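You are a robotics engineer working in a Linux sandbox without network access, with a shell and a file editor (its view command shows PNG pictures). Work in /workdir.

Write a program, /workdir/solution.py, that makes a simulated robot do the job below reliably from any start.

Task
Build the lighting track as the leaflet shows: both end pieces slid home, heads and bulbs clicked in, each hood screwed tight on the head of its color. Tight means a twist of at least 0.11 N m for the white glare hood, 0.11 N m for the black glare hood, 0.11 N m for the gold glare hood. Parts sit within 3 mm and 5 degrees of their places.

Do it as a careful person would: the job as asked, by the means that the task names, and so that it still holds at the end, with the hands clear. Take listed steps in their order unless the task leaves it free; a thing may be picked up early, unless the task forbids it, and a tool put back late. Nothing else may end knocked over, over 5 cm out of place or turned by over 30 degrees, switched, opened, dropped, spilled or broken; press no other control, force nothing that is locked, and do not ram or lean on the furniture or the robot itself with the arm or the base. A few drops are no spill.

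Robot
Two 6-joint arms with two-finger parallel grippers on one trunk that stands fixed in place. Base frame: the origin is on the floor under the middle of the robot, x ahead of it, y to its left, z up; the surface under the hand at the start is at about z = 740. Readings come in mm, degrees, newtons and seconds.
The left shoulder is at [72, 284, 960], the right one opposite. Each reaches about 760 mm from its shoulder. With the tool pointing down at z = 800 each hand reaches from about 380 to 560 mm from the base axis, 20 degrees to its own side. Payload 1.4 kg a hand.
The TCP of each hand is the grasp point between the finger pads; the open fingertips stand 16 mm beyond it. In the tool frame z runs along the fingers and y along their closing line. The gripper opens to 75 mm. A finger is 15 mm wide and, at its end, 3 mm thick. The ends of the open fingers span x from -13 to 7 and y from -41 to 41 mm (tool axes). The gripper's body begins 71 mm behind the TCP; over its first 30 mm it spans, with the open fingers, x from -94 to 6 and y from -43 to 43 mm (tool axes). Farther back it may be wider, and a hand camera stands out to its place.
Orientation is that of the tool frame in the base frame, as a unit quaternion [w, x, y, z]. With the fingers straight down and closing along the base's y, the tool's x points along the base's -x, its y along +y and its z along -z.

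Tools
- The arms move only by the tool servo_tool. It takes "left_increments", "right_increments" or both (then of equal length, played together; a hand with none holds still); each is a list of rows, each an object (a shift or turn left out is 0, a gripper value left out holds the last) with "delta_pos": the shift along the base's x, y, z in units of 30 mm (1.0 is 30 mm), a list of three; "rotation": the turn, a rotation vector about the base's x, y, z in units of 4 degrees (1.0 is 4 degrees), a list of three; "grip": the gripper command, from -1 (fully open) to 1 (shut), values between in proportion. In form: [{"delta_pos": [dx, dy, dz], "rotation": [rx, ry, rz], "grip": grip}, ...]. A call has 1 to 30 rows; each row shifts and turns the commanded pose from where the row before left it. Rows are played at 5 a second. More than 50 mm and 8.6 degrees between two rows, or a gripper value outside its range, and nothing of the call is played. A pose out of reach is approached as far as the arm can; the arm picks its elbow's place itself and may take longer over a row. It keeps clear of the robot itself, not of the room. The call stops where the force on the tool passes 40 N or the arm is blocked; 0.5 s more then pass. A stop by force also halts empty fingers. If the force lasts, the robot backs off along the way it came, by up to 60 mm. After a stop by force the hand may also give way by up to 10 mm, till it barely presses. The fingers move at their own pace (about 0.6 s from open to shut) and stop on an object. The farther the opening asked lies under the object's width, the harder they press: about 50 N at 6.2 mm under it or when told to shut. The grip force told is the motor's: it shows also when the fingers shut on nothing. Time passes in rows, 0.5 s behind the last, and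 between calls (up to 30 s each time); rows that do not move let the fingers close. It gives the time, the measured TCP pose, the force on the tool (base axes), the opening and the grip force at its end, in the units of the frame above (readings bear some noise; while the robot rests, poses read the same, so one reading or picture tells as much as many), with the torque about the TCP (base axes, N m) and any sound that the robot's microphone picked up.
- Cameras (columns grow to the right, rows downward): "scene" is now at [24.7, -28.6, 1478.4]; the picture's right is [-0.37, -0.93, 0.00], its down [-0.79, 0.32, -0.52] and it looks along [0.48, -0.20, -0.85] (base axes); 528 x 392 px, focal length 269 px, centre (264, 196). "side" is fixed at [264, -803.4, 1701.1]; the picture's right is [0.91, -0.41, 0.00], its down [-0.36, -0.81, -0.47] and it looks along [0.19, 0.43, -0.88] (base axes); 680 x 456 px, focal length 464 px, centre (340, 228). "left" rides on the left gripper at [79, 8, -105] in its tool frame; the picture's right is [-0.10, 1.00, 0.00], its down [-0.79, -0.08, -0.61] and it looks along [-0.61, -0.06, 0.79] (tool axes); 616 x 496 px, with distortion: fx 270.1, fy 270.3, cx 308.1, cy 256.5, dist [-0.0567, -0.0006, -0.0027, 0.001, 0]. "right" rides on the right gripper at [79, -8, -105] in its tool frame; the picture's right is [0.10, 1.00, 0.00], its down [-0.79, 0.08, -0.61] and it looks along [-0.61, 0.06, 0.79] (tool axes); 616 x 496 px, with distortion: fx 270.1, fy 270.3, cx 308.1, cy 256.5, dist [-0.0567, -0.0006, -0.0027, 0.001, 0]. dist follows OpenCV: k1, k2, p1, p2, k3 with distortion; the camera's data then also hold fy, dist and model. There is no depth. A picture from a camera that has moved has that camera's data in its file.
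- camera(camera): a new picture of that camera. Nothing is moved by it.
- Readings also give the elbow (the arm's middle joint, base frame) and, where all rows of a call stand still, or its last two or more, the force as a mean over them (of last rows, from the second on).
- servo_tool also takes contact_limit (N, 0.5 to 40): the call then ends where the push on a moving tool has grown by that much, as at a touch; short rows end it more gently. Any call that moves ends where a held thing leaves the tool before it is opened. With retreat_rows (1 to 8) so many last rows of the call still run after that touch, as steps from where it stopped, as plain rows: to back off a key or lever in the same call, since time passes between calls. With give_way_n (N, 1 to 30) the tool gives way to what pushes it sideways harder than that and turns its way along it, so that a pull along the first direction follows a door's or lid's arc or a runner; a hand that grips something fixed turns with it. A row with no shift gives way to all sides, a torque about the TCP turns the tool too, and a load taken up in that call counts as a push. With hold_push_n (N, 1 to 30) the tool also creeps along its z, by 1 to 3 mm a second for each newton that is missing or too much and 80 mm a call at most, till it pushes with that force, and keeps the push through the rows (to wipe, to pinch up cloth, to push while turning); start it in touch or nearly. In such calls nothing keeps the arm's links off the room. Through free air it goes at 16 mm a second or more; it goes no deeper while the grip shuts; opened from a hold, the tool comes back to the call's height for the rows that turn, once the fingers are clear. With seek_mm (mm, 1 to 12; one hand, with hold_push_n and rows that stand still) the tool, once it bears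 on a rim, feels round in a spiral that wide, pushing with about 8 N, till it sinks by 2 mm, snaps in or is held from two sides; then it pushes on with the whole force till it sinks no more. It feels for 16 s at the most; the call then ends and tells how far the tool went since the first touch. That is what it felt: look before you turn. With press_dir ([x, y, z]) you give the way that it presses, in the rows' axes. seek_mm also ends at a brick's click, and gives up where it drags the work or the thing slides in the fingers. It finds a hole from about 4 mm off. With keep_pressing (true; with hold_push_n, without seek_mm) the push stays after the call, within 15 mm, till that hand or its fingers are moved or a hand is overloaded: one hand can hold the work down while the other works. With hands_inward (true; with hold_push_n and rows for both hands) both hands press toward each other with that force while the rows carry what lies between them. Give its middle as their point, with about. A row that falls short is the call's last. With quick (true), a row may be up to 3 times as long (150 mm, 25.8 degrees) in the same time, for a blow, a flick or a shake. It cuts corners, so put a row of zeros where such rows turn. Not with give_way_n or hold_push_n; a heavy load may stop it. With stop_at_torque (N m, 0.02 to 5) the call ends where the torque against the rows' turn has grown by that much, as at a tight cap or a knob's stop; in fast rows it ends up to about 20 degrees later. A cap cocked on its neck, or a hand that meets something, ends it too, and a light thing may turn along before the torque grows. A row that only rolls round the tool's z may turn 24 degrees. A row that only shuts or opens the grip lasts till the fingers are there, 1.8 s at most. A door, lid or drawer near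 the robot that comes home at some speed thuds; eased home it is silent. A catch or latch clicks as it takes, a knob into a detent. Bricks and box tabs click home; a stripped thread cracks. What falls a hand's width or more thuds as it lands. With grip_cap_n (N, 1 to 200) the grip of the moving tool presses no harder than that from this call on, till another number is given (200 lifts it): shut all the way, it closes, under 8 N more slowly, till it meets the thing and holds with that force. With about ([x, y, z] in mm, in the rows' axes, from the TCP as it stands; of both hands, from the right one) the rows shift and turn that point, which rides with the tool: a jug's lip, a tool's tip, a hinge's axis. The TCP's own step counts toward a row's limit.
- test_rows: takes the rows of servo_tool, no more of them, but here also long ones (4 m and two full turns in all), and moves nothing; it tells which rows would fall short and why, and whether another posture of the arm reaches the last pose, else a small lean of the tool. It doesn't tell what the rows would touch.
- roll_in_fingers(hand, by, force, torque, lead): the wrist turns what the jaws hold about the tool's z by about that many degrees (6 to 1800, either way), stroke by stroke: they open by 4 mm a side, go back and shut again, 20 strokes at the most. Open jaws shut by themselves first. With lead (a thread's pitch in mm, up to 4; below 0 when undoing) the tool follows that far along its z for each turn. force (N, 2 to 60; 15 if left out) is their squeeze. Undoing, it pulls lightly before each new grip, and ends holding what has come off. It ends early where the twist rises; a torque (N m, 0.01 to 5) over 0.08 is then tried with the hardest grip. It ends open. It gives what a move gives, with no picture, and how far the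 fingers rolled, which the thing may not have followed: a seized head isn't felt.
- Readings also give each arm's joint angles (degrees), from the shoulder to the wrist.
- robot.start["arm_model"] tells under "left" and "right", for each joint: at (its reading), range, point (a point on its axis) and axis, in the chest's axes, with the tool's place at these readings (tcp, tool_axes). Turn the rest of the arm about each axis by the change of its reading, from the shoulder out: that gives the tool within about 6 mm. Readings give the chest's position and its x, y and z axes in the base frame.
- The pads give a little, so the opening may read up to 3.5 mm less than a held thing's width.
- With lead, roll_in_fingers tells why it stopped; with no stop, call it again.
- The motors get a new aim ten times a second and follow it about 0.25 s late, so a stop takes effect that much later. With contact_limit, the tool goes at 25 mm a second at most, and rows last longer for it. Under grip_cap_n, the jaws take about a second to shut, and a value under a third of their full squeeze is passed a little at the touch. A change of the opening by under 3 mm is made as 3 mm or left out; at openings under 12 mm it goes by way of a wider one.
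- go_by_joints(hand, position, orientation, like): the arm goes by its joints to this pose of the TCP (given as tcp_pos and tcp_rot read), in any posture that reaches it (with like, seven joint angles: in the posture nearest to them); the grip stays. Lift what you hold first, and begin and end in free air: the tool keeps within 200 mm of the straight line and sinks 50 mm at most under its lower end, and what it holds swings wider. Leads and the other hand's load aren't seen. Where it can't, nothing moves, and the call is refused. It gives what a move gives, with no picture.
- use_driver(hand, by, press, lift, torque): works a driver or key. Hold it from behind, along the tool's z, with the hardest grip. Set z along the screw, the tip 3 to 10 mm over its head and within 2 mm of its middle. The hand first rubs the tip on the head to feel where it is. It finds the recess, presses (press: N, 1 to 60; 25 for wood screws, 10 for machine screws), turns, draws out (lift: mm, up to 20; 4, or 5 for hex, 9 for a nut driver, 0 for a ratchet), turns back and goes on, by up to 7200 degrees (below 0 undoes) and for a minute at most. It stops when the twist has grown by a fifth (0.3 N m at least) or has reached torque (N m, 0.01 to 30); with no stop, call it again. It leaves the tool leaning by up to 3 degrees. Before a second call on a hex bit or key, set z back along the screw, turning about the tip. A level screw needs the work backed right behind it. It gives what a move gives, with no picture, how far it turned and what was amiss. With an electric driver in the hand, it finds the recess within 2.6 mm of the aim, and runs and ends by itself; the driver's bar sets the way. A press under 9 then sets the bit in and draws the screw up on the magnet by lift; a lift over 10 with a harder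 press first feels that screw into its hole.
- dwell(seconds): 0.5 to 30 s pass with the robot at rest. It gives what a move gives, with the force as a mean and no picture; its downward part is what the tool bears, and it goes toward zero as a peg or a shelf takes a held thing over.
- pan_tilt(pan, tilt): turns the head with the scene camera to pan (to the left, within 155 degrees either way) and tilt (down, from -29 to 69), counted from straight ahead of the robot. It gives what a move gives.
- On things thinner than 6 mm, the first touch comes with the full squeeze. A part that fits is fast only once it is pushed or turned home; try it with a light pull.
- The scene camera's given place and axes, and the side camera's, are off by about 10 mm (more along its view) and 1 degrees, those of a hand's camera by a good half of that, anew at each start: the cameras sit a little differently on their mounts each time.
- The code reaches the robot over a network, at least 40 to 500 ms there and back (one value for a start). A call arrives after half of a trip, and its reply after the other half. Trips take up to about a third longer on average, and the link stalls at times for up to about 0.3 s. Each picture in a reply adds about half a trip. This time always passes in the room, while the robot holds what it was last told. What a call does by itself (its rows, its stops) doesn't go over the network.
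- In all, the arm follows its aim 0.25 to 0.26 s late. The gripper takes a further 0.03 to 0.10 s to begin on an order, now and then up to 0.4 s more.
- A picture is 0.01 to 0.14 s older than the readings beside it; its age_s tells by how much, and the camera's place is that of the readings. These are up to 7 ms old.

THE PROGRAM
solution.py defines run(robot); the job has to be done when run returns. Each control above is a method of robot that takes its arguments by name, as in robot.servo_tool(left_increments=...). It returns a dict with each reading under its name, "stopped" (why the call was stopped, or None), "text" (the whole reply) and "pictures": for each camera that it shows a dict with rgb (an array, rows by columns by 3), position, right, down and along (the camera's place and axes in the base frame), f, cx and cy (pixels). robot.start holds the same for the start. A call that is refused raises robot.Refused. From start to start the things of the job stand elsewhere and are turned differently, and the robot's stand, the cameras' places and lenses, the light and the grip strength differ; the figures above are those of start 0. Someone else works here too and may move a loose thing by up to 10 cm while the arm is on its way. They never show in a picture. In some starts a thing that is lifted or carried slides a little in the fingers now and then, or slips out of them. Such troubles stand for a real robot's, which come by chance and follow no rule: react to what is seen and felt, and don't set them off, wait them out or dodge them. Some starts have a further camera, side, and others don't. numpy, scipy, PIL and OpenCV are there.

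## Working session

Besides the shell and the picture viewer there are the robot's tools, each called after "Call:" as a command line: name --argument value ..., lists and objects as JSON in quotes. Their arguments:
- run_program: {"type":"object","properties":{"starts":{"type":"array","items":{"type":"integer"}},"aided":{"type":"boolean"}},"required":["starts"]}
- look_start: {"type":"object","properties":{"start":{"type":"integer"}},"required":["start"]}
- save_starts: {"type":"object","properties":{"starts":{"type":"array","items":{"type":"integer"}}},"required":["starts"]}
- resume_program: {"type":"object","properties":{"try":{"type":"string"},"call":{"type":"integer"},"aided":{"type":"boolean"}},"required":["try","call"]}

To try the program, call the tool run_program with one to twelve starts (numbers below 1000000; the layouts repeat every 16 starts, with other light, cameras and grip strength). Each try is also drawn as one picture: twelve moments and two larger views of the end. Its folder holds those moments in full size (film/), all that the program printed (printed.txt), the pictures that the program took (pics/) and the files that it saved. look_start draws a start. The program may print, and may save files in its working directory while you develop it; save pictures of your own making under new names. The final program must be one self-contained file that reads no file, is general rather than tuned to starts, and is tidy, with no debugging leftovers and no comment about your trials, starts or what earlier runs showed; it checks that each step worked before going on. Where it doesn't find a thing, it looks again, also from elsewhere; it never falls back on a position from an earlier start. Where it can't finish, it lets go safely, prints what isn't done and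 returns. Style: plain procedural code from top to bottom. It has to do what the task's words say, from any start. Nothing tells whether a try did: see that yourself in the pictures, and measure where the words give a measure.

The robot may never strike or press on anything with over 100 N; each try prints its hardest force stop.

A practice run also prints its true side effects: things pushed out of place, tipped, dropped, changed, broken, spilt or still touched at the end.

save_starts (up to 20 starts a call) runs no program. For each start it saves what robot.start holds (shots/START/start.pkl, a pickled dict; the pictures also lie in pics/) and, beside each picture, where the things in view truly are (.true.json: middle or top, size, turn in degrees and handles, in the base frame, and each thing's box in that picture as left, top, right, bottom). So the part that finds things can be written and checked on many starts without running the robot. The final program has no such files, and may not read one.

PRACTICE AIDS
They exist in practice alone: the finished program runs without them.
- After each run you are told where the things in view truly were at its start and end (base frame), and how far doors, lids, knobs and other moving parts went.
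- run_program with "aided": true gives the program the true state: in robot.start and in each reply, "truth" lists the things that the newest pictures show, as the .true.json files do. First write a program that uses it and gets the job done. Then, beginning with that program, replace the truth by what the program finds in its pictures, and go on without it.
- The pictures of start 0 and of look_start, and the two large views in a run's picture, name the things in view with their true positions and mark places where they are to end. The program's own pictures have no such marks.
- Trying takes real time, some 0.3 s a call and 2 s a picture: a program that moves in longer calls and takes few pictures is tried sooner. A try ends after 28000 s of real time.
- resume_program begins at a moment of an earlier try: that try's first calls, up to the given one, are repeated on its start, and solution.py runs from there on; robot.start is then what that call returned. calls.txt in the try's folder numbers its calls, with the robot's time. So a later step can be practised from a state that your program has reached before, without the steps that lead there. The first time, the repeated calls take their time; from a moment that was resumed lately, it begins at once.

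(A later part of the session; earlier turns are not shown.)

```bash
cd /workdir; cat src/s5_motion.py src/s6_survey.py
```

```text
# ---------------------------------------------------------------- clearance

OPEN = 75.0
FAR = 40.0   # clearances are not told apart beyond this
CHEST = model([box(-250, 175, -430, 430, TABLE, 868, 'black', step=200)])
HAND_POINTS = {}


def hand_points(hand, width):
    """Points on the fingers and balls round the rest of the hand: rows of x, y, z, radius in the tool frame."""
    key = (hand, round(width))
    if key not in HAND_POINTS:
        rows = []
        for z in (16, 8, 0, -10, -20, -32, -45, -58):
            back = np.interp(z, (-58, 13, 16), (-72, -6.5, -5))
            thick = np.interp(z, (-58, -13, 16), (27, 7.7, 2.6))
            for x in np.linspace(back, 6.6, int((6.6 - back) / 11) + 2):
                rows += [(x, s * (width / 2 + y), z, 0) for s in (1, -1) for y in (0, thick)]
        half = max(36, width / 2 + 18)
        rows += [(x, y, -76, 11) for x in np.linspace(-85, -2, 6) for y in np.linspace(-half, half, 7)]
        rows += [(-44, 0, z, 34) for z in (-105, -135, -165, -195)]
        rows += [(x, 4 * SIDE[hand], -114, 10) for x in (0, 15, 30, 45, 60)]
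        HAND_POINTS[key] = np.array(rows)
    camera = apply(camera_mount(hand, ARM[hand]['errors']), np.stack(grid((-15, 0, 15), (-9, 0, 9), (-3, -19)), -1))
    return np.vstack([HAND_POINTS[key], np.pad(camera, ((0, 0), (0, 1)), constant_values=5)]).astype(np.float32)


def skin(shape):
    """Points all over a model, as rows of x, y, z, 0."""
    if 'skin' not in shape:
        rows = [shape['edges'][::3, :3]]
        a = np.arange(16) * np.pi / 8
        for r0, z0, r1, z1, _, _ in shape['cones']:
            rows += [np.c_[r * np.cos(a), r * np.sin(a), z + 0 * a] for r, z in np.linspace((r0, z0), (r1, z1), 4)[1:-1]]
        shape['skin'] = np.pad(np.vstack(rows), ((0, 0), (0, 1))).astype(np.float32)
    return shape['skin']


def room(poses, balls, obstacles, floor=TABLE):
    """For each pose, the least clearance of the balls that ride on it from the floor and from the obstacles."""
    points, radii = balls[:, :3], balls[:, 3]
    least = np.minimum((poses[:, 2, :3] @ points.T - radii).min(1) + poses[:, 2, 3] - floor, FAR)
    extent = (length(points) + radii).max()
    for obstacle in obstacles:
        hull, local = obstacle['model']['hull'], inverse(obstacle['T']) @ poses
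        middle, half = (hull.max(0) + hull.min(0)) / 2, (hull.max(0) - hull.min(0)) / 2
        near = np.nonzero((least > -15) & (length(np.maximum(abs(place(local) - middle) - half, 0)) < extent + FAR))[0]
        for first in range(0, len(near), 500):
            rows = near[first:first + 500]
            X = apply(local[rows], points)
            i, j = np.nonzero((abs(X - middle) - half).max(-1) - radii < least[rows, None])
            if len(i):
                np.minimum.at(least, rows[i], gap(obstacle['model'], X[i, j]) - radii[j])
    return least


def obstacles_for(hand, *left_out):
    return known_things(*left_out) + [dict(model=CHEST, T=arm_base(hand, ARM[hand]['errors']))]


def arm_room(hand, q):
    """For each row of joint angles, the clearance of the hand, its load and the wrist: from things, and from the cruising level."""
    arm = ARM[hand]
    balls, load = hand_points(hand, width_of(hand)), arm['load']
    if load:
        carried = skin(load['model']).copy()
        carried[:, :3] = apply(arm['hold'], carried[:, :3])
        balls = np.vstack([balls, carried])
    bodies = [(true_tool(hand, q, arm['errors']), balls),
              (arm_base(hand, arm['errors']) @ arm_frames(hand, q)[3], np.array([[0, 0, 0, 45.0], [0, 0, -60, 40]]))]
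    return np.min([[room(*body, obstacles_for(hand, load)), room(*body, [], CRUISE)] for body in bodies], 0).T


# ---------------------------------------------------------------- moving

ROBOT = {}
FRICTION = np.array([0.08, 0.22, 0.12, 0.5, 0.55, 0.45])   # how far each joint trails its aim
STIFFNESS = np.array([5.3, 5.3, 5.2, 0.245, 0.195, 0.17])   # N m for each degree that it is held behind its aim
CRUISE = TABLE + 62   # journeys pass above every loose part


class Setback(Exception):
    """A step did not work out and has to be planned anew."""


def command(name, **arguments):
    try:
        reply = getattr(ROBOT['robot'], name)(**arguments)
    except ROBOT['robot'].Refused as refusal:
        raise Setback(f'{name} was refused: {refusal}') from None
    if 'left_tcp_pos' in reply:
        ROBOT['reading'] = reply
    return reply


def joints_of(hand):
    """The joint angles, worked out from the tool's reading, which is the finer one."""
    reading = ROBOT['reading']
    w, x, y, z = reading[hand + '_tcp_rot']
    told = np.delete(np.array(reading[hand + '_joint angles'], float), 2)
    q = nominal_joints(hand, pose(Rotation.from_quat([x, y, z, w]).as_matrix(), reading[hand + '_tcp_pos']))
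    return q if abs(q - told).max() < 0.5 else told


def width_of(hand):
    return float(ROBOT['reading'][hand + '_width'])


def tool_of(hand):
    return true_tool(hand, joints_of(hand), ARM[hand]['errors'])


def joints_for(hand, T):
    return true_joints(hand, T, ARM[hand]['errors'])


def rows_for(poses):
    steps = between(poses[:-1], poses[1:])
    return [{'delta_pos': (s[:3] / 30).tolist(), 'rotation': (s[3:] / 4).tolist()} for s in steps]


def send(hand, aims, rest=1, **options):
    """Takes the joints' aims through the given rows. Gives the last reply, with all that was heard."""
    arm = ARM[hand]
    aims = np.vstack([joints_of(hand) + arm['lag'], aims] + [aims[-1]] * rest)
    rows, heard = rows_for(nominal_tool(hand, aims)), ''
    for first in range(0, len(rows), 30):
        reply = command('servo_tool', **{hand + '_increments': rows[first:first + 30]}, **options)
        heard += str(reply.get('heard') or '')
        if reply['stopped']:
            break
    arm['lag'] = np.zeros(6) if reply['stopped'] else aims[-1] - joints_of(hand)
    return {**reply, 'heard': heard}


def play(hand, path, rest=1, **options):
    """Follows rows of joint angles through free air, aiming ahead by the joints' friction."""
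    lag, aims = ARM[hand]['lag'], []
    for step, target in zip(np.diff(np.vstack([joints_of(hand), path]), axis=0), path):
        change = np.where(abs(step) > 0.004, np.sign(step) * FRICTION, np.clip(lag, -FRICTION, FRICTION)) - lag
        lag = lag + np.sign(change) * np.minimum(abs(change), np.maximum(0.55 * FRICTION, 0.3 * abs(change)))
        aims.append(target + lag)
    reply = send(hand, aims, rest, **options)
    ARM[hand]['lag'] = np.clip(ARM[hand]['lag'], -FRICTION, FRICTION)
    return reply


def paced(hand, waypoints, pace):
    """Rows along a line through joint waypoints, eased in and out, at up to pace mm a row."""
    dense = np.vstack([waypoints[:1]] + [np.linspace(a, b, 13)[1:] for a, b in zip(waypoints, waypoints[1:])])
    poses = nominal_tool(hand, dense)
    steps = between(poses[:-1], poses[1:])
    effort = np.r_[0, np.cumsum(np.maximum(length(steps[:, :3]), 5.6 * length(steps[:, 3:])) + 1e-9)]
    count = int(np.ceil(effort[-1] / pace)) + 3
    speeds = np.minimum(np.minimum(np.arange(count) + 1, np.arange(count, 0, -1) * 0.6), 2)
    speeds = speeds if speeds.max() / speeds.sum() * effort[-1] <= pace * 1.1 else np.ones(count)
    marks = np.cumsum(speeds) / speeds.sum() * effort[-1]
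    return np.stack([np.interp(marks, effort, column) for column in dense.T], -1)


def line_to(hand, T):
    """Joint waypoints of the straight way from where the tool is to T."""
    start = tool_of(hand)
    step = between(start, T)
    count = int(max(length(step[:3]) / 15, length(step[3:]) / 4)) + 2
    waypoints = joints_for(hand, nudged(start, np.linspace(0, 1, count)[:, None] * step))
    if joint_margin(waypoints[1:]).min() < 0.7:
        raise Setback('a pose is out of reach')
    return waypoints


def move_straight(hand, T, pace=20.0, **options):
    return play(hand, paced(hand, line_to(hand, T), pace), **options)


def settle(hand, T, tolerance=1.0):
    """Trims the tool onto T."""
    for _ in range(4):
        miss = between(tool_of(hand), T)
        if length(miss[:3]) < tolerance and length(miss[3:]) < 0.6 * tolerance:
            return
        move_straight(hand, T, 5)


def pressing_aim(hand, T, force):
    """Joint aims beyond the pose T, at which the tool stands at T if it meets this force."""
    q = joints_for(hand, T)
    return q + joint_torques(hand, q, force) * (1 / STIFFNESS + SAG + ARM[hand]['errors'][12:18])


def bear(hand, T, force, rows=4):
    """Lets the tool bear on the work at T with this force (N), without its soft wrist turning aside."""
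    start, aim = joints_of(hand) + ARM[hand]['lag'], pressing_aim(hand, T, force)
    step = between(nominal_tool(hand, start), nominal_tool(hand, aim))
    rows = max(rows, int(length(step[:3]) / 20) + 1, int(length(step[3:]) / 4) + 1)
    return send(hand, np.linspace(start, aim, rows + 1)[1:])


def loaded_tool(hand):
    """The tool's pose, allowing for how the joints give under what it bears on."""
    arm = ARM[hand]
    torques = STIFFNESS * (arm['lag'] - np.clip(arm['lag'], -FRICTION, FRICTION))
    return true_tool(hand, joints_of(hand) - (SAG + arm['errors'][12:18]) * torques, arm['errors'])


def route(hand, goal):
    """Joint waypoints to the goal that keep the hand and its load clear, or None."""
    start = joints_of(hand)
    ends = arm_room(hand, np.array([start, goal])) - [2, 5]

    def spare(waypoints):
        dense = np.vstack([np.linspace(a, b, int(abs(b - a).max() / 2.5) + 2) for a, b in zip(waypoints, waypoints[1:])])
        tips = place(nominal_tool(hand, dense))
        wanted = np.minimum(ends[0] + 0.15 * length(tips - tips[0])[:, None], ends[1] + 0.15 * length(tips - tips[-1])[:, None])
        return (arm_room(hand, dense) - np.minimum(wanted, 22)).min()

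    def raised(q, height):
        T = true_tool(hand, q, ARM[hand]['errors'])
        inward = unit((shoulder(hand) - place(T)) * [1, 1, 0])
        options = joints_for(hand, offset(np.array([0, 0, height]) + np.arange(0, 1.6, 0.3)[:, None] * height * inward) @ T)
        return options[np.argmax(np.minimum(joint_margin(options), 3))]

    tries = [[start, goal]]
    for height in (30, 60, 100, 150):
        tries += [[start, raised((start + goal) / 2, height), goal], [start, raised(start, height), raised(goal, height), goal]]
    for height in (40, 90) * 20:
        via = raised(np.clip((start + goal) / 2 + RANDOM.normal(0, 18, 6), JOINT_LOW + 8, JOINT_HIGH - 8), 100)
        tries.append([start, raised(start, height), via, raised(goal, height), goal])
    for waypoints in map(np.array, tries):
        if joint_margin(waypoints[1:]).min() > 1 and spare(waypoints) >= 0:
            return waypoints
    return None


def travel(hand, goal):
    """Takes the hand to the joint angles by a clear way, with the other hand parked."""
    other = HANDS[hand == 'left']
    if not ARM[other]['parked'] and not ARM[hand].get('parking'):
        park(other)
    ARM[hand]['parked'] = False
    for _ in range(3):
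        waypoints = route(hand, goal)
        if waypoints is None:
            raise Setback('no clear way')
        reply = play(hand, paced(hand, waypoints, 30 if ARM[hand]['load'] else 40), rest=2)
        if ARM[hand]['load'] and reply['stopped']:
            raise Setback(f'stopped on the way: {reply["stopped"]}')
        if abs(joints_of(hand) - goal).max() < 2.5:
            return
    raise Setback('the arm does not get there')


def park(hand):
    """Swings the arm out to its own side, clear of the other arm and of the head camera's sight."""
    ARM[hand]['parking'] = True
    try:
        travel(hand, nominal_joints(hand, shift(150, 580 * SIDE[hand], 1010) @ rz(72 * SIDE[hand]) @ DOWN))
    finally:
        ARM[hand]['parking'] = False
    ARM[hand]['parked'] = True


def set_grip(hand, width, **options):
    grip = float(np.clip(1 - 2 * width / OPEN, -1, 1))
    return command('servo_tool', **{hand + '_increments': [{'grip': grip}]}, **options)


def look(hand):
    view = make_view(command('camera', camera=hand)['pictures'][hand], hand)
    view.update(q=joints_of(hand), width=width_of(hand))
    pose_view(view)
    sort_tones(view)
    return view


def look_from_head(pan=0):
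    command('pan_tilt', pan=pan, tilt=55)
    view = make_view(command('camera', camera='scene')['pictures']['scene'], 'scene')
    covered = np.zeros(view['inside'].shape, np.uint8)
    paint(covered, view, CHEST, np.eye(4), {'black': 1})
    view['clear'] = view['inside'] & (covered == 0)
    sort_tones(view)
    return view


# ---------------------------------------------------------------- survey

SCENE = {}


def add_things():
    names = [('track', 'track', 'white'), ('leaflet', 'leaflet', 'white'), ('head block', 'head block', 'wood'),
             ('bulb block', 'bulb block', 'wood'), ('power feed', 'feed', 'white'), ('end cap', 'cap', 'white')]
    for i, colour in enumerate(COLOURS):
        names += [(f'{colour} head', 'head', colour), (f'bulb {i + 1}', 'bulb', 'white'), (f'{colour} hood', 'hood', colour)]
    for name, kind, colour in names:
        THINGS[name] = dict(name=name, kind=kind, colour=colour, model=make_model(kind, colour), T=None, fitted=False, shunned=0.0)
    track = THINGS['track']
    THINGS['power feed'].update(base=track, seat=shift(0, TRACK_HALF + 20.2, 25) @ rz(-90))
    THINGS['end cap'].update(base=track, seat=shift(0, -TRACK_HALF - 3.1, 25) @ rz(-90))
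    for i, colour in enumerate(COLOURS):
        head = THINGS[f'{colour} head']
        head.update(base=track, seat=shift(0, (1 - i) * SLOT_PITCH, TRACK_TOP + 34) @ rz(90))
        THINGS[f'bulb {i + 1}'].update(base=head, seat=shift(0, 0, 40))
        THINGS[f'{colour} hood'].update(base=head, seat=shift(0, 0, 59.1))


def find_table(view):
    """The outline of the table top, from the head camera's picture."""
    x, y = np.meshgrid(np.arange(150, 1200, 10.0), np.arange(-1200, 1200, 10.0))
    spots = np.dstack([x, y, 0 * x + TABLE])
    top = (sample(view['tones']['table'], project(view, spots)[0]) > 0) & in_sight(view, spots)
    _, labels, stats, _ = cv2.connectedComponentsWithStats(cv2.erode(top.astype(np.uint8), np.ones((3, 3), np.uint8)))
    top = labels == 1 + stats[1:, cv2.CC_STAT_AREA].argmax()
    SCENE['table'] = ConvexHull(np.c_[x[top], y[top]]).equations


def table_margin(points):
    """How far inside the table's outline points lie."""
    return -(points[..., :2] @ SCENE['table'][:, :2].T + SCENE['table'][:, 2]).max(-1) + 10


def over_table(view, z, margin):
    """The pixels that look at the level z at least the margin inside the table's outline."""
    h, w = view['clear'].shape
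    pixels = np.dstack(np.meshgrid(np.arange(1.5, w, 4), np.arange(1.5, h, 4)))
    inside = table_margin(on_level(view, pixels, z)) > margin
    return cv2.resize(inside.astype(np.uint8), (w, h), interpolation=cv2.INTER_NEAREST) > 0


def find_leaflet(views):
    """Finds the leaflet, which stands behind the track, by its pale outline against the table."""
    leaflet = THINGS['leaflet']
    rough = leaflet['T'] is None
    T = offset(place(THINGS['track']['T']) + [330, 0, 133]) @ rz(-90) @ rx(64) if rough else leaflet['T']
    edges = np.r_[np.stack(grid(np.linspace(-200, 200, 15), -148, 0, 0, -1, 0), -1),
                  np.stack(grid(-210, np.linspace(-138, 60, 9), 0, -1, 0, 0), -1),
                  np.stack(grid(210, np.linspace(-138, 60, 9), 0, 1, 0, 0), -1)]
    views = sorted(views, key=lambda view: -in_sight(view, apply(T, edges[:, :3])).sum() / length(place(view['T']) - place(T)))[:6]
    for step in (14, 7, 3) if rough else (7, 3):
        x, y, yaw = grid(*[np.arange(-10, 11) * step] * 2, np.arange(-8, 9) * step / 3)
        poses = offset(place(T)) @ shift(x, y, 0) @ rz(yaw) @ offset(-place(T)) @ T
        contrast = sum(side * sample(view['tones']['table'] * view['clear'], project(view, apply(poses, edges[:, :3] + side * step * edges[:, 3:]))[0]).sum(1)
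                       for view in views for side in (1, -1))
        T = poses[contrast.argmax()]
    leaflet['T'] = T


def viewpoints(hand):
    """Many joint poses at which the hand hangs well above the table, with the camera's poses."""
    count, s = 6000, SIDE[hand]
    swing = RANDOM.uniform(-75, 70, count)
    lean = RANDOM.uniform(0, 360, count)
    tools = (offset(shoulder(hand) * [1, 1, 0]) @ rz(s * swing) @ shift(RANDOM.uniform(230, 560, count), 0, RANDOM.uniform(880, 1010, count))
             @ rz(lean) @ ry(RANDOM.uniform(0, 45, count)) @ rz(RANDOM.uniform(-110, 110, count) - lean) @ DOWN)
    q = joints_for(hand, tools)
    q = q[(joint_margin(q) > 9) & (q[:, 2] > 42) & (place(tools)[:, 0] > 240)]
    q = q[arm_room(hand, q).min(1) >= FAR]
    return q, true_camera(hand, q, ARM[hand]['errors'])


def sight_quality(hand, cameras, points):
    """How well each camera pose shows each point, from 0 to 1."""
    blank = dict(SCENE['lens', hand], T=camera_mount(hand, ARM[hand]['errors']), tool=np.eye(4), width=OPEN)
    mask_gripper(blank)
    blank.update(T=np.eye(4), clear=cv2.erode(blank['clear'].astype(np.uint8), np.ones((41, 41), np.uint8)) > 0)
    local = apply(inverse(cameras), points)
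    distance = length(local)
    steep = (place(cameras)[:, None, 2] - points[:, 2]) / distance
    return in_sight(blank, local) * np.clip((700 - distance) / 350, 0, 1) * np.clip((steep - 0.3) / 0.4, 0, 1)


def journey_cost(hand, q):
    return abs(q - joints_of(hand)).max(-1) / 100 + 0.6 * ARM[hand]['parked']


def calibrate(hand):
    """Looks at the track from the poses that tell most about the arm's errors. Gives the views."""
    track = THINGS['track']
    q, cameras = viewpoints(hand)
    line = apply(track['T'], np.stack(grid(0, np.arange(-270, 271, 30), 20), -1))
    sight = sight_quality(hand, cameras, line).mean(1)
    good = np.argsort(sight)[::-1][:max(40, min(500, (sight > 0.55 * sight.max()).sum()))]
    q, sight, views = q[good], sight[good], []
    for _ in range(12):
        known = len(ARM[hand]['sightings'])
        if known >= 7:
            break
        news = np.linalg.slogdet(camera_spread(hand, q))[1] if known else 0
        pick = np.argmax(0.5 * news + (4 if known else 12) * sight - 0.7 * journey_cost(hand, q))
        goal, q, sight = q[pick], np.delete(q, pick, 0), np.delete(sight, pick)
        try:
            travel(hand, goal)
        except Setback:
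            continue
        view = look(hand)
        if known < 3:
            fit_fingers(view)
            solve_arm(hand)
            pose_view(view)
        sight_track(view)
        views.append(view)
    if len(ARM[hand]['sightings']) < 3:
        raise Setback(f'the {hand} camera does not find the track')
    for view in views:
        pose_view(view)
    return views


def table_cells():
    cells = np.stack(grid(np.arange(190, 850, 30.0), np.arange(-1000, 1000, 30.0), TABLE + 20), -1)
    reach = np.minimum(*(length((cells - shoulder(hand))[:, :2]) for hand in HANDS))
    return cells[(table_margin(cells) > -30) & (reach < 780)]


def coverage(view, cells):
    return sight_quality(view['camera'], view['T'][None], cells)[0]


def look_further(cells, weights, seen):
    """Takes the view that best shows the weighted cells that are not yet well seen. Gives it in a list."""
    options = []
    for hand in HANDS:
        if not ARM[hand]['load']:
            q, cameras = viewpoints(hand)
            gain = np.maximum(sight_quality(hand, cameras[:800], cells) - seen, 0) @ weights
            worth = gain / (2 + journey_cost(hand, q[:800]))
            options.append((worth.max(), hand, q[worth.argmax()]))
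    _, hand, goal = max(options, key=lambda option: option[0])
    try:
        if width_of(hand) < OPEN - 3:
            set_grip(hand, OPEN)
        travel(hand, goal)
    except Setback:
        return []
    return [look(hand)]


def begin(robot):
    ROBOT.update(robot=robot, reading=robot.start)
    add_things()
    for hand in HANDS:
        ARM[hand].update(lag=np.zeros(6), load=None, hold=None, parked=False)
        lens = make_view(command('camera', camera=hand)['pictures'][hand], hand)
        SCENE['lens', hand] = {key: lens[key] for key in ('f', 'centre', 'inside')}
    for hand in sorted(HANDS, key=lambda h: -SIDE[h] * place(tool_of(h))[1]):
        park(hand)
    for pan in (0, 25, -25):
        view = look_from_head(pan)
        if find_track(view):
            find_table(view)
            find_leaflet([view])
            return view
    raise Setback('the track is not to be seen')
```

```bash
cd /workdir; cat src/s7_finding.py src/s8_planning.py
```

```text
# ---------------------------------------------------------------- finding the loose things

RESTS = {   # the ways a thing may lie, the usual one first
    'head block': [rx(0)], 'bulb block': [rx(0)],
    'feed': [rx(0), rx(180), rx(90), rx(-90), ry(-90)],
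    'cap': [rx(0), rx(180), rx(90), rx(-90), ry(90)],
    'head': [rx(74), rx(92) @ rz(90), rx(180), rx(58), rx(90), rx(108), rx(75) @ rz(90)],
    'bulb': [rx(0), rx(66.2), rx(180)],
    'hood': [rx(0), rx(90), rx(180)]}
STEADY_RESTS = {'feed': 5, 'cap': 5, 'head': 2, 'bulb': 1, 'hood': 2}   # so many of them serve for setting a part down
ROUND = ('bulb', 'hood')


def alike_turns(kind, step=15):
    """The turns that leave a thing of this kind looking the same."""
    return rz(np.arange(0, 360, step if kind in ROUND else 180 if kind == 'head' else 360))


def resting(thing, turns):
    """The turned poses, set down on the table at the origin."""
    return shift(0, 0, TABLE - apply(turns, thing['model']['hull'])[..., 2].min(-1)) @ turns


def levelled(thing, T):
    """The pose set exactly on the table, if it is all but one of the thing's firm rests."""
    for rest in RESTS[thing['kind']][:2 if thing['kind'] == 'head' else None]:
        ups = rest[2, :3] @ alike_turns(thing['kind'], 1)[:, :3, :3]
        up = T[:3, :3] @ ups[angle_between(ups, T[2, :3]).argmin()]
        flat = nudged(T, np.r_[0, 0, 0, np.degrees(np.cross(up, UP))])
        drop = apply(flat, thing['model']['hull'])[:, 2].min() - TABLE
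        if angle_between(up, UP) < 4 and abs(drop) < 4:
            return shift(0, 0, -drop) @ flat
    return T


def loose_evidence(view, others):
    """Evidence for things on the table; what lies beyond its edges tells nothing."""
    if 'zone' not in view:
        top = cv2.erode(((view['tones']['table'] > 50) & view['clear'] & over_table(view, TABLE, -40)).astype(np.uint8), np.ones((5, 5)))
        view['zone'] = np.zeros_like(top)
        if top.any():
            cv2.fillConvexPoly(view['zone'], cv2.convexHull(cv2.findNonZero(top)), 1)
    maps = {tone: np.where(view['zone'], m, np.minimum(m, 0)) for tone, m in evidence(view, others).items()}
    maps['any'] = np.maximum.reduce([np.maximum(m, 0) for m in maps.values()])
    return maps


def blobs(views, maps, tone):
    """Places just over the table that show the tone from most sides, the plainest first."""
    x, y = np.meshgrid(np.arange(150, 950, 5.0), np.arange(-1000, 1000, 5.0))
    spots = np.dstack([x, y, 0 * x + TABLE + 18])
    votes, weights = 0, 0.05
    for view, view_maps in zip(views, maps):
        weight = in_sight(view, spots) * (300 / np.maximum(length(spots - place(view['T'])), 300)) ** 3
        votes = votes + weight * np.maximum(sample(view_maps[tone], project(view, spots)[0]), 0)
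        weights = weights + weight
    votes = cv2.GaussianBlur(votes / weights * (table_margin(spots) > -15), (0, 0), 1.6)
    peaks = (votes > 0.25) & (votes == cv2.dilate(votes, np.ones((11, 11), np.uint8)))
    return spots[peaks][np.argsort(-votes[peaks])]


def best_views(views, spot, radius, others, count):
    """The indices of the views that show the spot's surroundings best."""
    ball = spot + radius * np.stack(grid((-1, 0, 1), (-1, 0, 1), (-0.3, 0.4)), -1) * 0.7
    marks = []
    for view in views:
        eye = place(view['T'])
        free = in_sight(view, ball)
        for other in others:
            if free.any() and length(place(other['T']) - spot) < other['model']['radius'] + 150:
                free &= ~hidden(other['model'], apply(inverse(other['T']), eye), apply(inverse(other['T']), ball)) | (ball[:, 2] < spot[2])
        marks.append(free.mean() ** 3 * (eye[2] - spot[2]) / max(length(eye - spot), 220) ** 2)
    return [i for i in np.argsort(marks)[::-1][:count] if marks[i] > 0.12 * max(marks)]


def match_level(views, maps, shape, poses, cell, slide):
    """Slides the model along the table from each pose, by up to slide cells, against all views at once.

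    Gives the poses found, best first, the area that each explains, and its share of the model's area.
    """
    tones = sorted({s['tone'] for s in [*shape['solids'], *shape['marks']]})
    inks = {t: tuple(float(t == name) for name in tones) for t in tones}
    middle, half = place(poses).mean(0), int(shape['radius'] / cell + 30 / cell + 2)
    span = np.arange(-half - slide, half + slide + 1) * cell
    spots = middle + np.dstack([*np.meshgrid(span, -span), np.zeros((len(span),) * 2)])
    size, spectra, areas = [fft.next_fast_len(len(span), True)] * 2, 0, 0
    for view, view_maps in zip(views, maps):
        eye, pixels = place(view['T']), project(view, spots)[0].astype(np.float32)
        from_above = dict(T=offset(eye) @ rx(180), f=(eye - middle)[2] / cell, centre=half + (eye - middle)[:2] * [1, -1] / cell)
        field = np.array([cv2.remap(view_maps[t], pixels, None, cv2.INTER_LINEAR) for t in tones])
        stencils = np.zeros((len(poses), len(tones), 2 * half + 1, 2 * half + 1), np.float32)
        for stencil, T in zip(stencils, poses):
            canvas = np.zeros((4 * half + 2, 4 * half + 2, len(tones)), np.float32)
            paint(canvas, from_above, shape, T, inks, 0, 2)
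            stencil[:] = np.atleast_3d(cv2.resize(canvas, stencil.shape[1:], interpolation=cv2.INTER_AREA)).transpose(2, 0, 1)
        spectra = spectra + (fft.rfft2(field, size) * fft.rfft2(stencils, size).conj()).sum(1)
        areas = areas + stencils.sum((1, 2, 3))
    tables = fft.irfft2(spectra, size)[:, :2 * slide + 1, :2 * slide + 1].reshape(len(poses), -1)
    v, u = np.divmod(tables.argmax(1), 2 * slide + 1)
    scores = tables.max(1)
    order = np.argsort(-scores)
    found = shift((u - slide) * cell, (slide - v) * cell, 0) @ poses
    return found[order], scores[order] * cell ** 2 / len(views), (scores / np.maximum(areas, 1))[order]


def guesses(views, maps, thing, spot):
    """Rough poses of the thing near the spot, as pairs of a score and a pose."""
    shape, found = thing['model'], []
    for k, rest in enumerate(RESTS[thing['kind']]):
        upright = thing['kind'] in ROUND and abs(rest[2, 2]) > 0.99
        turns = rz(np.arange(0, 180 if 'block' in thing['kind'] else 360, 360 if upright else 15.0)) @ rest
        poses, scores, shares = match_level(views[:3], maps[:3], shape, offset(spot * [1, 1, 0]) @ resting(thing, turns),
                                            shape['radius'] / 12, 11)
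        apart = angle_between(poses[:, :3, 0], poses[0, :3, 0]) > 60
        found += [(scores[i] * (0.9 if k else 1), poses[i]) for i in {0, apart.argmax()} if shares[i] > 0.3]
    found.sort(key=lambda guess: -guess[0])
    return [guess for guess in found[:4] if guess[0] > 0.8 * found[0][0]]


def judge(views, maps, thing, T, others):
    """Fits the thing to the views from the pose T on, and tells how well it then suits them."""
    fit = fit_jointly(views, thing['model'], T, spring(8, 8, 8, 8, 8, 8), others)
    total, telling, _ = np.sum([agreement(view, m, thing['model'], L) * (length(place(view['T']) - place(T)) / view['f']) ** 2
                                for view, m, L in zip(views, maps, fit['local'])], 0)
    lowest = apply(fit['T'], thing['model']['hull'])[:, 2].min() - TABLE
    fit.update(purity=total / max(telling, 1), score=max(total, 0) / len(views) * fit['support'] ** 2)
    fit['good'] = fit['support'] > 0.42 and fit['purity'] > 0.5 and -6 < lowest < 45 and fit['count'] > 25
    return fit


def refine(views, maps, thing, T, others):
    """The best fit from a rough pose; the thing may lean on something or stand on it."""
    shape = thing['model']
    fits = [judge(views, maps, thing, T, others)]
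    if fits[0]['support'] < 0.7:
        for size in (1, 0.6, 0.3):
            steps = RANDOM.normal(0, size, (24, 6)) * [0, 0, 7, 8, 8, 8] * ([1, 1, 0, 0, 0, 1] if 'block' in thing['kind'] else 1)
            poses = nudged(T, np.vstack([np.zeros(6), steps]))
            poses[:, 2, 3] += np.maximum(TABLE - 1 - apply(poses, shape['hull'])[..., 2].min(-1), 0)
            T = match_level(views, maps, shape, poses, min(shape['radius'] / 20, 4), 6)[0][0]
        fits.append(judge(views, maps, thing, T, others))
    return max(fits, key=lambda fit: (fit['good'], fit['score']))


def find_things(views):
    """Looks in the views for all loose things that have no pose, the largest first."""
    for tone in ('wood', 'gold', 'black', 'white'):
        trials = {}
        while True:
            wanted = {t['kind']: t for t in THINGS.values() if t['T'] is None and t['colour'] == tone and t['kind'] in RESTS}
            if not wanted:
                break
            others = known_things()
            maps = [loose_evidence(view, others) for view in views]
            queue = []
            for spot in blobs(views, maps, tone)[:14]:
                for kind, thing in wanted.items():
                    chosen = best_views(views, spot, min(thing['model']['radius'], 100), others, 4)
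                    sight = [views[i] for i in chosen], [maps[i] for i in chosen], thing
                    if chosen and (kind, *spot) not in trials:
                        trials[(kind, *spot)] = dict(guesses=guesses(*sight, spot))
                    if chosen and trials[(kind, *spot)]['guesses']:
                        queue.append((trials[(kind, *spot)], sight))
            best = None
            for trial, sight in sorted(queue, key=lambda entry: -entry[0]['guesses'][0][0]):
                if best and trial['guesses'][0][0] < 0.8 * best[2]:
                    break
                if 'fit' not in trial:
                    trial['fit'] = max((refine(*sight, T, others) for _, T in trial['guesses']), key=lambda fit: (fit['good'], fit['score']))
                if trial['fit']['good'] and (not best or trial['fit']['score'] > best[0]['score']):
                    best = trial['fit'], sight[2], trial['guesses'][0][0]
            if not best:
                break
            best[1].update(T=levelled(best[1], best[0]['T']), shunned=0.0)
            trials = {key: trial for key, trial in trials.items() if length(np.array(key[1:]) - place(best[0]['T'])) > 100}


def missing_things():
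    return [t for t in THINGS.values() if t['T'] is None and t['kind'] in RESTS]


def search(views):
    """Looks further around, with the given views to begin with, until every loose thing is found."""
    views, cells = list(views), table_cells()
    weights = 0.3 + sum(4 * np.exp(-0.5 * (length(cells - t['last']) / 100) ** 2) for t in missing_things() if 'last' in t) + 0 * cells[:, 0]
    for attempt in range(8):
        if views:
            find_things(views)
        if not missing_things():
            return
        if attempt % 3 == 1:
            for hand in HANDS:
                park(hand)
            overview = look_from_head()
            for tone in {t['colour'] for t in missing_things()}:
                for spot in blobs([overview], [loose_evidence(overview, known_things())], tone)[:8]:
                    weights = weights + 6 * np.exp(-0.5 * (length(cells - spot) / 40) ** 2)
        for _ in range(2):
            seen = np.max([0 * weights] + [coverage(view, cells) for view in views[-8:] if attempt > 3] + [coverage(view, cells) for view in views if attempt <= 3], 0)
            views += look_further(cells, weights, seen)


# ---------------------------------------------------------------- planning
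# A grasp is a tool pose in a thing's frame. A stance is a tool pose in the work frame.

PAD = 9.5        # the middle of the fingers' contact lies this far beyond the TCP
HOVER = 55.0     # the tool comes in from this far off
REGRASP = 5.0    # the cost of setting a part down on its way
ENTRY = {'feed': (-22, 0, 1), 'cap': (22, 0, 1), 'head': (0, 0, 20), 'bulb': (0, 0, 42), 'hood': (0, 0, 32)}


def opening_for(width):
    return min(OPEN, width + 17)


def grasp_sites(kind):
    """Where a part can be pinched: a frame that closes along its y, the width, a cost, and whether it can be fitted so."""
    if kind == 'head':
        return ([(shift(0, 0, 20) @ rz(a), 58, 0, True) for a in range(0, 180, 30)]
                + [(shift(0, 0, z) @ rz(a), 58, 1, False) for a in range(15, 180, 15) for z in (13, 30)]
                + [(shift(0, y, -24) @ rz(90), 62, 1.5, False) for y in (-8, 0, 8)]
                + [(shift(x, 0, -24), 32, 2, False) for x in (-15, 0, 15)]
                + [(shift(0, 0, -5) @ rz(a), 14, 4, False) for a in range(0, 180, 30)])
    if kind == 'bulb':
        return [(shift(0, 0, 18.5), 50, 0, True)]
    if kind == 'hood':
        return [(shift(0, 0, 6), 58, 0, True), (shift(0, 0, 16), 58, 1, False)]
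    middle = -9 if kind == 'feed' else 9
    sites = [(shift(middle, 0, 0) @ rz(a), 36, 0, True) for a in (0, 180)]
    sites += [(shift(middle, 0, z) @ rz(a + skew), 36, 2 + abs(skew) / 6, False) for a in (0, 180) for z in (0, 6) for skew in (-24, -12, 0, 12, 24)]
    if kind == 'feed':
        return sites + [(shift(-8, 0, 9) @ rz(a), 56, 6, False) for a in (90, 270)]
    return sites + [(rz(a + skew), 38, 2 + abs(skew) / 6, False) for a in (90, 270) for skew in (-12, 0, 12)]


def grasps(thing):
    """The ways to hold a part, and the turns that leave the part alike."""
    shape, kind = thing['model'], thing['kind']
    if 'grasps' not in shape:
        rows, itself = [], [dict(model=shape, T=np.eye(4))]
        for site, width, cost, final in grasp_sites(kind):
            tools = site @ ry(np.arange(-175, 181, 10 if kind == 'head' else 5)) @ DOWN @ shift(0, 0, -PAD)
            closed = hand_points('left', width + (1 if kind == 'head' else 14))
            rows += [(T, width, cost, final) for T in tools[room(tools, closed, itself, -1e3) > 0]]
        shape['grasps'] = dict(zip(('poses', 'widths', 'costs', 'final'), map(np.array, zip(*rows))))
        shape['grasps']['alike'] = alike_turns(kind)
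    return shape['grasps']


def hover(tools):
    return offset(HOVER * unit(UP - tools[..., :3, 2])) @ tools


def stance_costs(hand, tools, width, obstacles, way=()):
    """How awkward each stance is, with the hover over it and the given shifts from it; inf where it can't be taken."""
    lean = angle_between(tools[:, :3, 2], np.negative(UP))
    costs = np.where(lean < 68, (lean / 45) ** 2, np.inf)
    stages = [lambda T: T, hover] + [lambda T, step=step: offset(step) @ T for step in way]
    margin, spare = np.full(len(tools), 14.0), np.full(len(tools), 10.0)
    for stage in stages:
        i = np.nonzero((margin > 3) & (costs < np.inf))[0]
        margin[i] = np.minimum(margin[i], joint_margin(joints_for(hand, stage(tools[i]))))
    for stage in stages + [lambda T: (T + hover(T)) / 2]:
        i = np.nonzero((margin > 3) & (spare > 1.5) & (costs < np.inf))[0]
        spare[i] = np.minimum(spare[i], room(stage(tools[i]), hand_points(hand, opening_for(width)), obstacles))
    return np.where((margin > 3) & (spare > 1.5), costs + ((14 - margin) / 6) ** 2 + ((10 - spare) / 5) ** 2, np.inf)


def grasp_costs(hand, thing, poses, obstacles, among=True, way=()):
    """Stance costs for the part at each pose, by pose, turn that leaves it alike, and grasp."""
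    table = grasps(thing)
    costs = np.full((len(poses), len(table['alike']), len(table['poses'])), np.inf)
    for width in set(table['widths']):
        some = (table['widths'] == width) & among
        tools = poses[:, None, None] @ table['alike'][:, None] @ table['poses'][some]
        costs[:, :, some] = stance_costs(hand, tools.reshape(-1, 4, 4), width, obstacles, way).reshape(tools.shape[:3])
    return costs


def home_of(thing):
    """The pose in which the part belongs."""
    return thing['base']['T'] @ thing['seat']


def way_in(thing):
    """Shifts from the part's home: to where it enters, and to over that."""
    entry = home_of(thing)[:3, :3] @ ENTRY[thing['kind']]
    return [entry, entry + [0, 0, 40 if thing['kind'] in ('feed', 'cap') else 18]]


def home_costs(hand, thing, obstacles):
    """The cost of fitting the part with each grasp, by turn that leaves it alike and grasp."""
    table, home = grasps(thing), home_of(thing)
    costs = grasp_costs(hand, thing, home[None], obstacles, table['final'], way_in(thing))[0]
    if thing['kind'] in ('feed', 'cap'):
        costs[:, room(home @ table['poses'], hand_points(hand, 31), [THINGS['track']]) < 1.5] = np.inf
    if thing['kind'] == 'hood':
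        costs = np.max([np.roll(costs, k, 0) for k in range(4)], 0)
    return costs


def free_places(thing, rests):
    """Poses on open stretches of the table in which the part could be set down."""
    cells = table_cells()
    cells = cells[(table_margin(cells) > 70) & (cells[:, 0] > 235)]
    spare = np.min([gap(t['model'], apply(inverse(t['T']), cells)) - 35 * (t['kind'] in ('track', 'leaflet'))
                    for t in known_things(thing)], 0)
    reach = np.sort([length((cells - shoulder(hand))[:, :2]) for hand in HANDS], 0)
    worth = np.minimum(spare, 110) - 0.3 * abs(reach[0] - 370) - 0.1 * np.minimum(reach[1], 600)
    spots = []
    for i in np.argsort(-worth):
        if spare[i] > thing['model']['radius'] + 15 and reach[0, i] < 560 and all(length(cells[i] - s) > 85 for s in spots):
            spots.append(cells[i])
    turns = np.concatenate([rz(np.arange(0, 360, 360 if thing['kind'] in ROUND and abs(rest[2, 2]) > 0.99 else 30)) @ rest for rest in rests])
    return (offset(np.array(spots[:18]).reshape(-1, 3) * [1, 1, 0])[:, None] @ resting(thing, turns)).reshape(-1, 4, 4)


def plan(thing, ignored=(), aside=False):
    """The first leg of the part's way home, or with aside to any free place: hand, grasp, pose to set it down in.

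    The last is None where the leg ends at the part's home. Gives None if there is no way.
    """
    table = grasps(thing)
    obstacles = {hand: obstacles_for(hand, thing, *ignored) for hand in HANDS}
    taking = np.array([grasp_costs(h, thing, thing['T'][None], obstacles[h])[0] for h in HANDS]) + table['costs'] + thing['shunned']
    fitting = np.array([home_costs(h, thing, obstacles[h]).min(0) for h in HANDS]) + (np.inf if aside else 0)
    if taking.min() == np.inf or (fitting.min() == np.inf and not aside):
        return None
    to_go, setting = fitting, None
    for rests, enough in ((1, REGRASP + 2), (STEADY_RESTS[thing['kind']], 1e3)):
        if (taking.min(1) + to_go).min() < enough:
            break
        places = free_places(thing, RESTS[thing['kind']][:rests])
        if not len(places):
            break
        first = np.minimum(taking.min(1), 1e6)
        among = (first <= np.sort(first.ravel())[:12].max()) & (first < 1e6) | (table['final'] | (rests > 1)) & (not aside)
        there = np.array([grasp_costs(h, thing, places, obstacles[h], some).min(1) for h, some in zip(HANDS, among)]) + table['costs']
        for _ in range(4):
            onward = np.zeros(len(places)) if aside else (there + to_go[:, None]).min((0, 2))
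            setting = there + onward[:, None] + REGRASP
            to_go = np.minimum(fitting, setting.min(1))
    total = taking + to_go[:, None]
    if total.min() == np.inf:
        return None
    h, k, g = np.unravel_index(total.argmin(), total.shape)
    rest = None if fitting[h, g] <= to_go[h, g] else places[setting[h, :, g].argmin()]
    return dict(hand=HANDS[h], grasp=table['alike'][k] @ table['poses'][g], width=table['widths'][g], rest=rest, index=(h, k, g), cost=total.min())


def in_the_way(thing):
    """A loose part that lies where this one has to go in."""
    track = np.array([offset(step * f) @ home_of(thing) for step in way_in(thing) for f in (0, 0.5, 1)])
    return next((t for t in loose_parts(thing) if room(track, skin(thing['model']), [t], 0).min() < 5), None)


def loose_parts(*left_out):
    return [t for t in known_things(*left_out) if t['kind'] in ENTRY and not t['fitted']]


def next_leg(thing):
    """The part to move next, so that this one gets home, and its leg."""
    blocker = in_the_way(thing)
    leg = None if blocker else plan(thing)
    if leg:
        return thing, leg
    near = sorted(loose_parts(thing), key=lambda t: min(length(place(t['T']) - place(T)) for T in (thing['T'], home_of(thing))))[:4]
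    suspects = [blocker] if blocker else [t for t in near if plan(thing, [t])] or near
    for suspect in suspects + sorted(loose_parts(suspects[0]), key=lambda t: length(place(t['T']) - place(suspects[0]['T'])))[:2]:
        leg = plan(suspect, aside=True)
        if leg:
            return suspect, leg
    raise Setback(f'no way to take the {thing["name"]} to its place')
```

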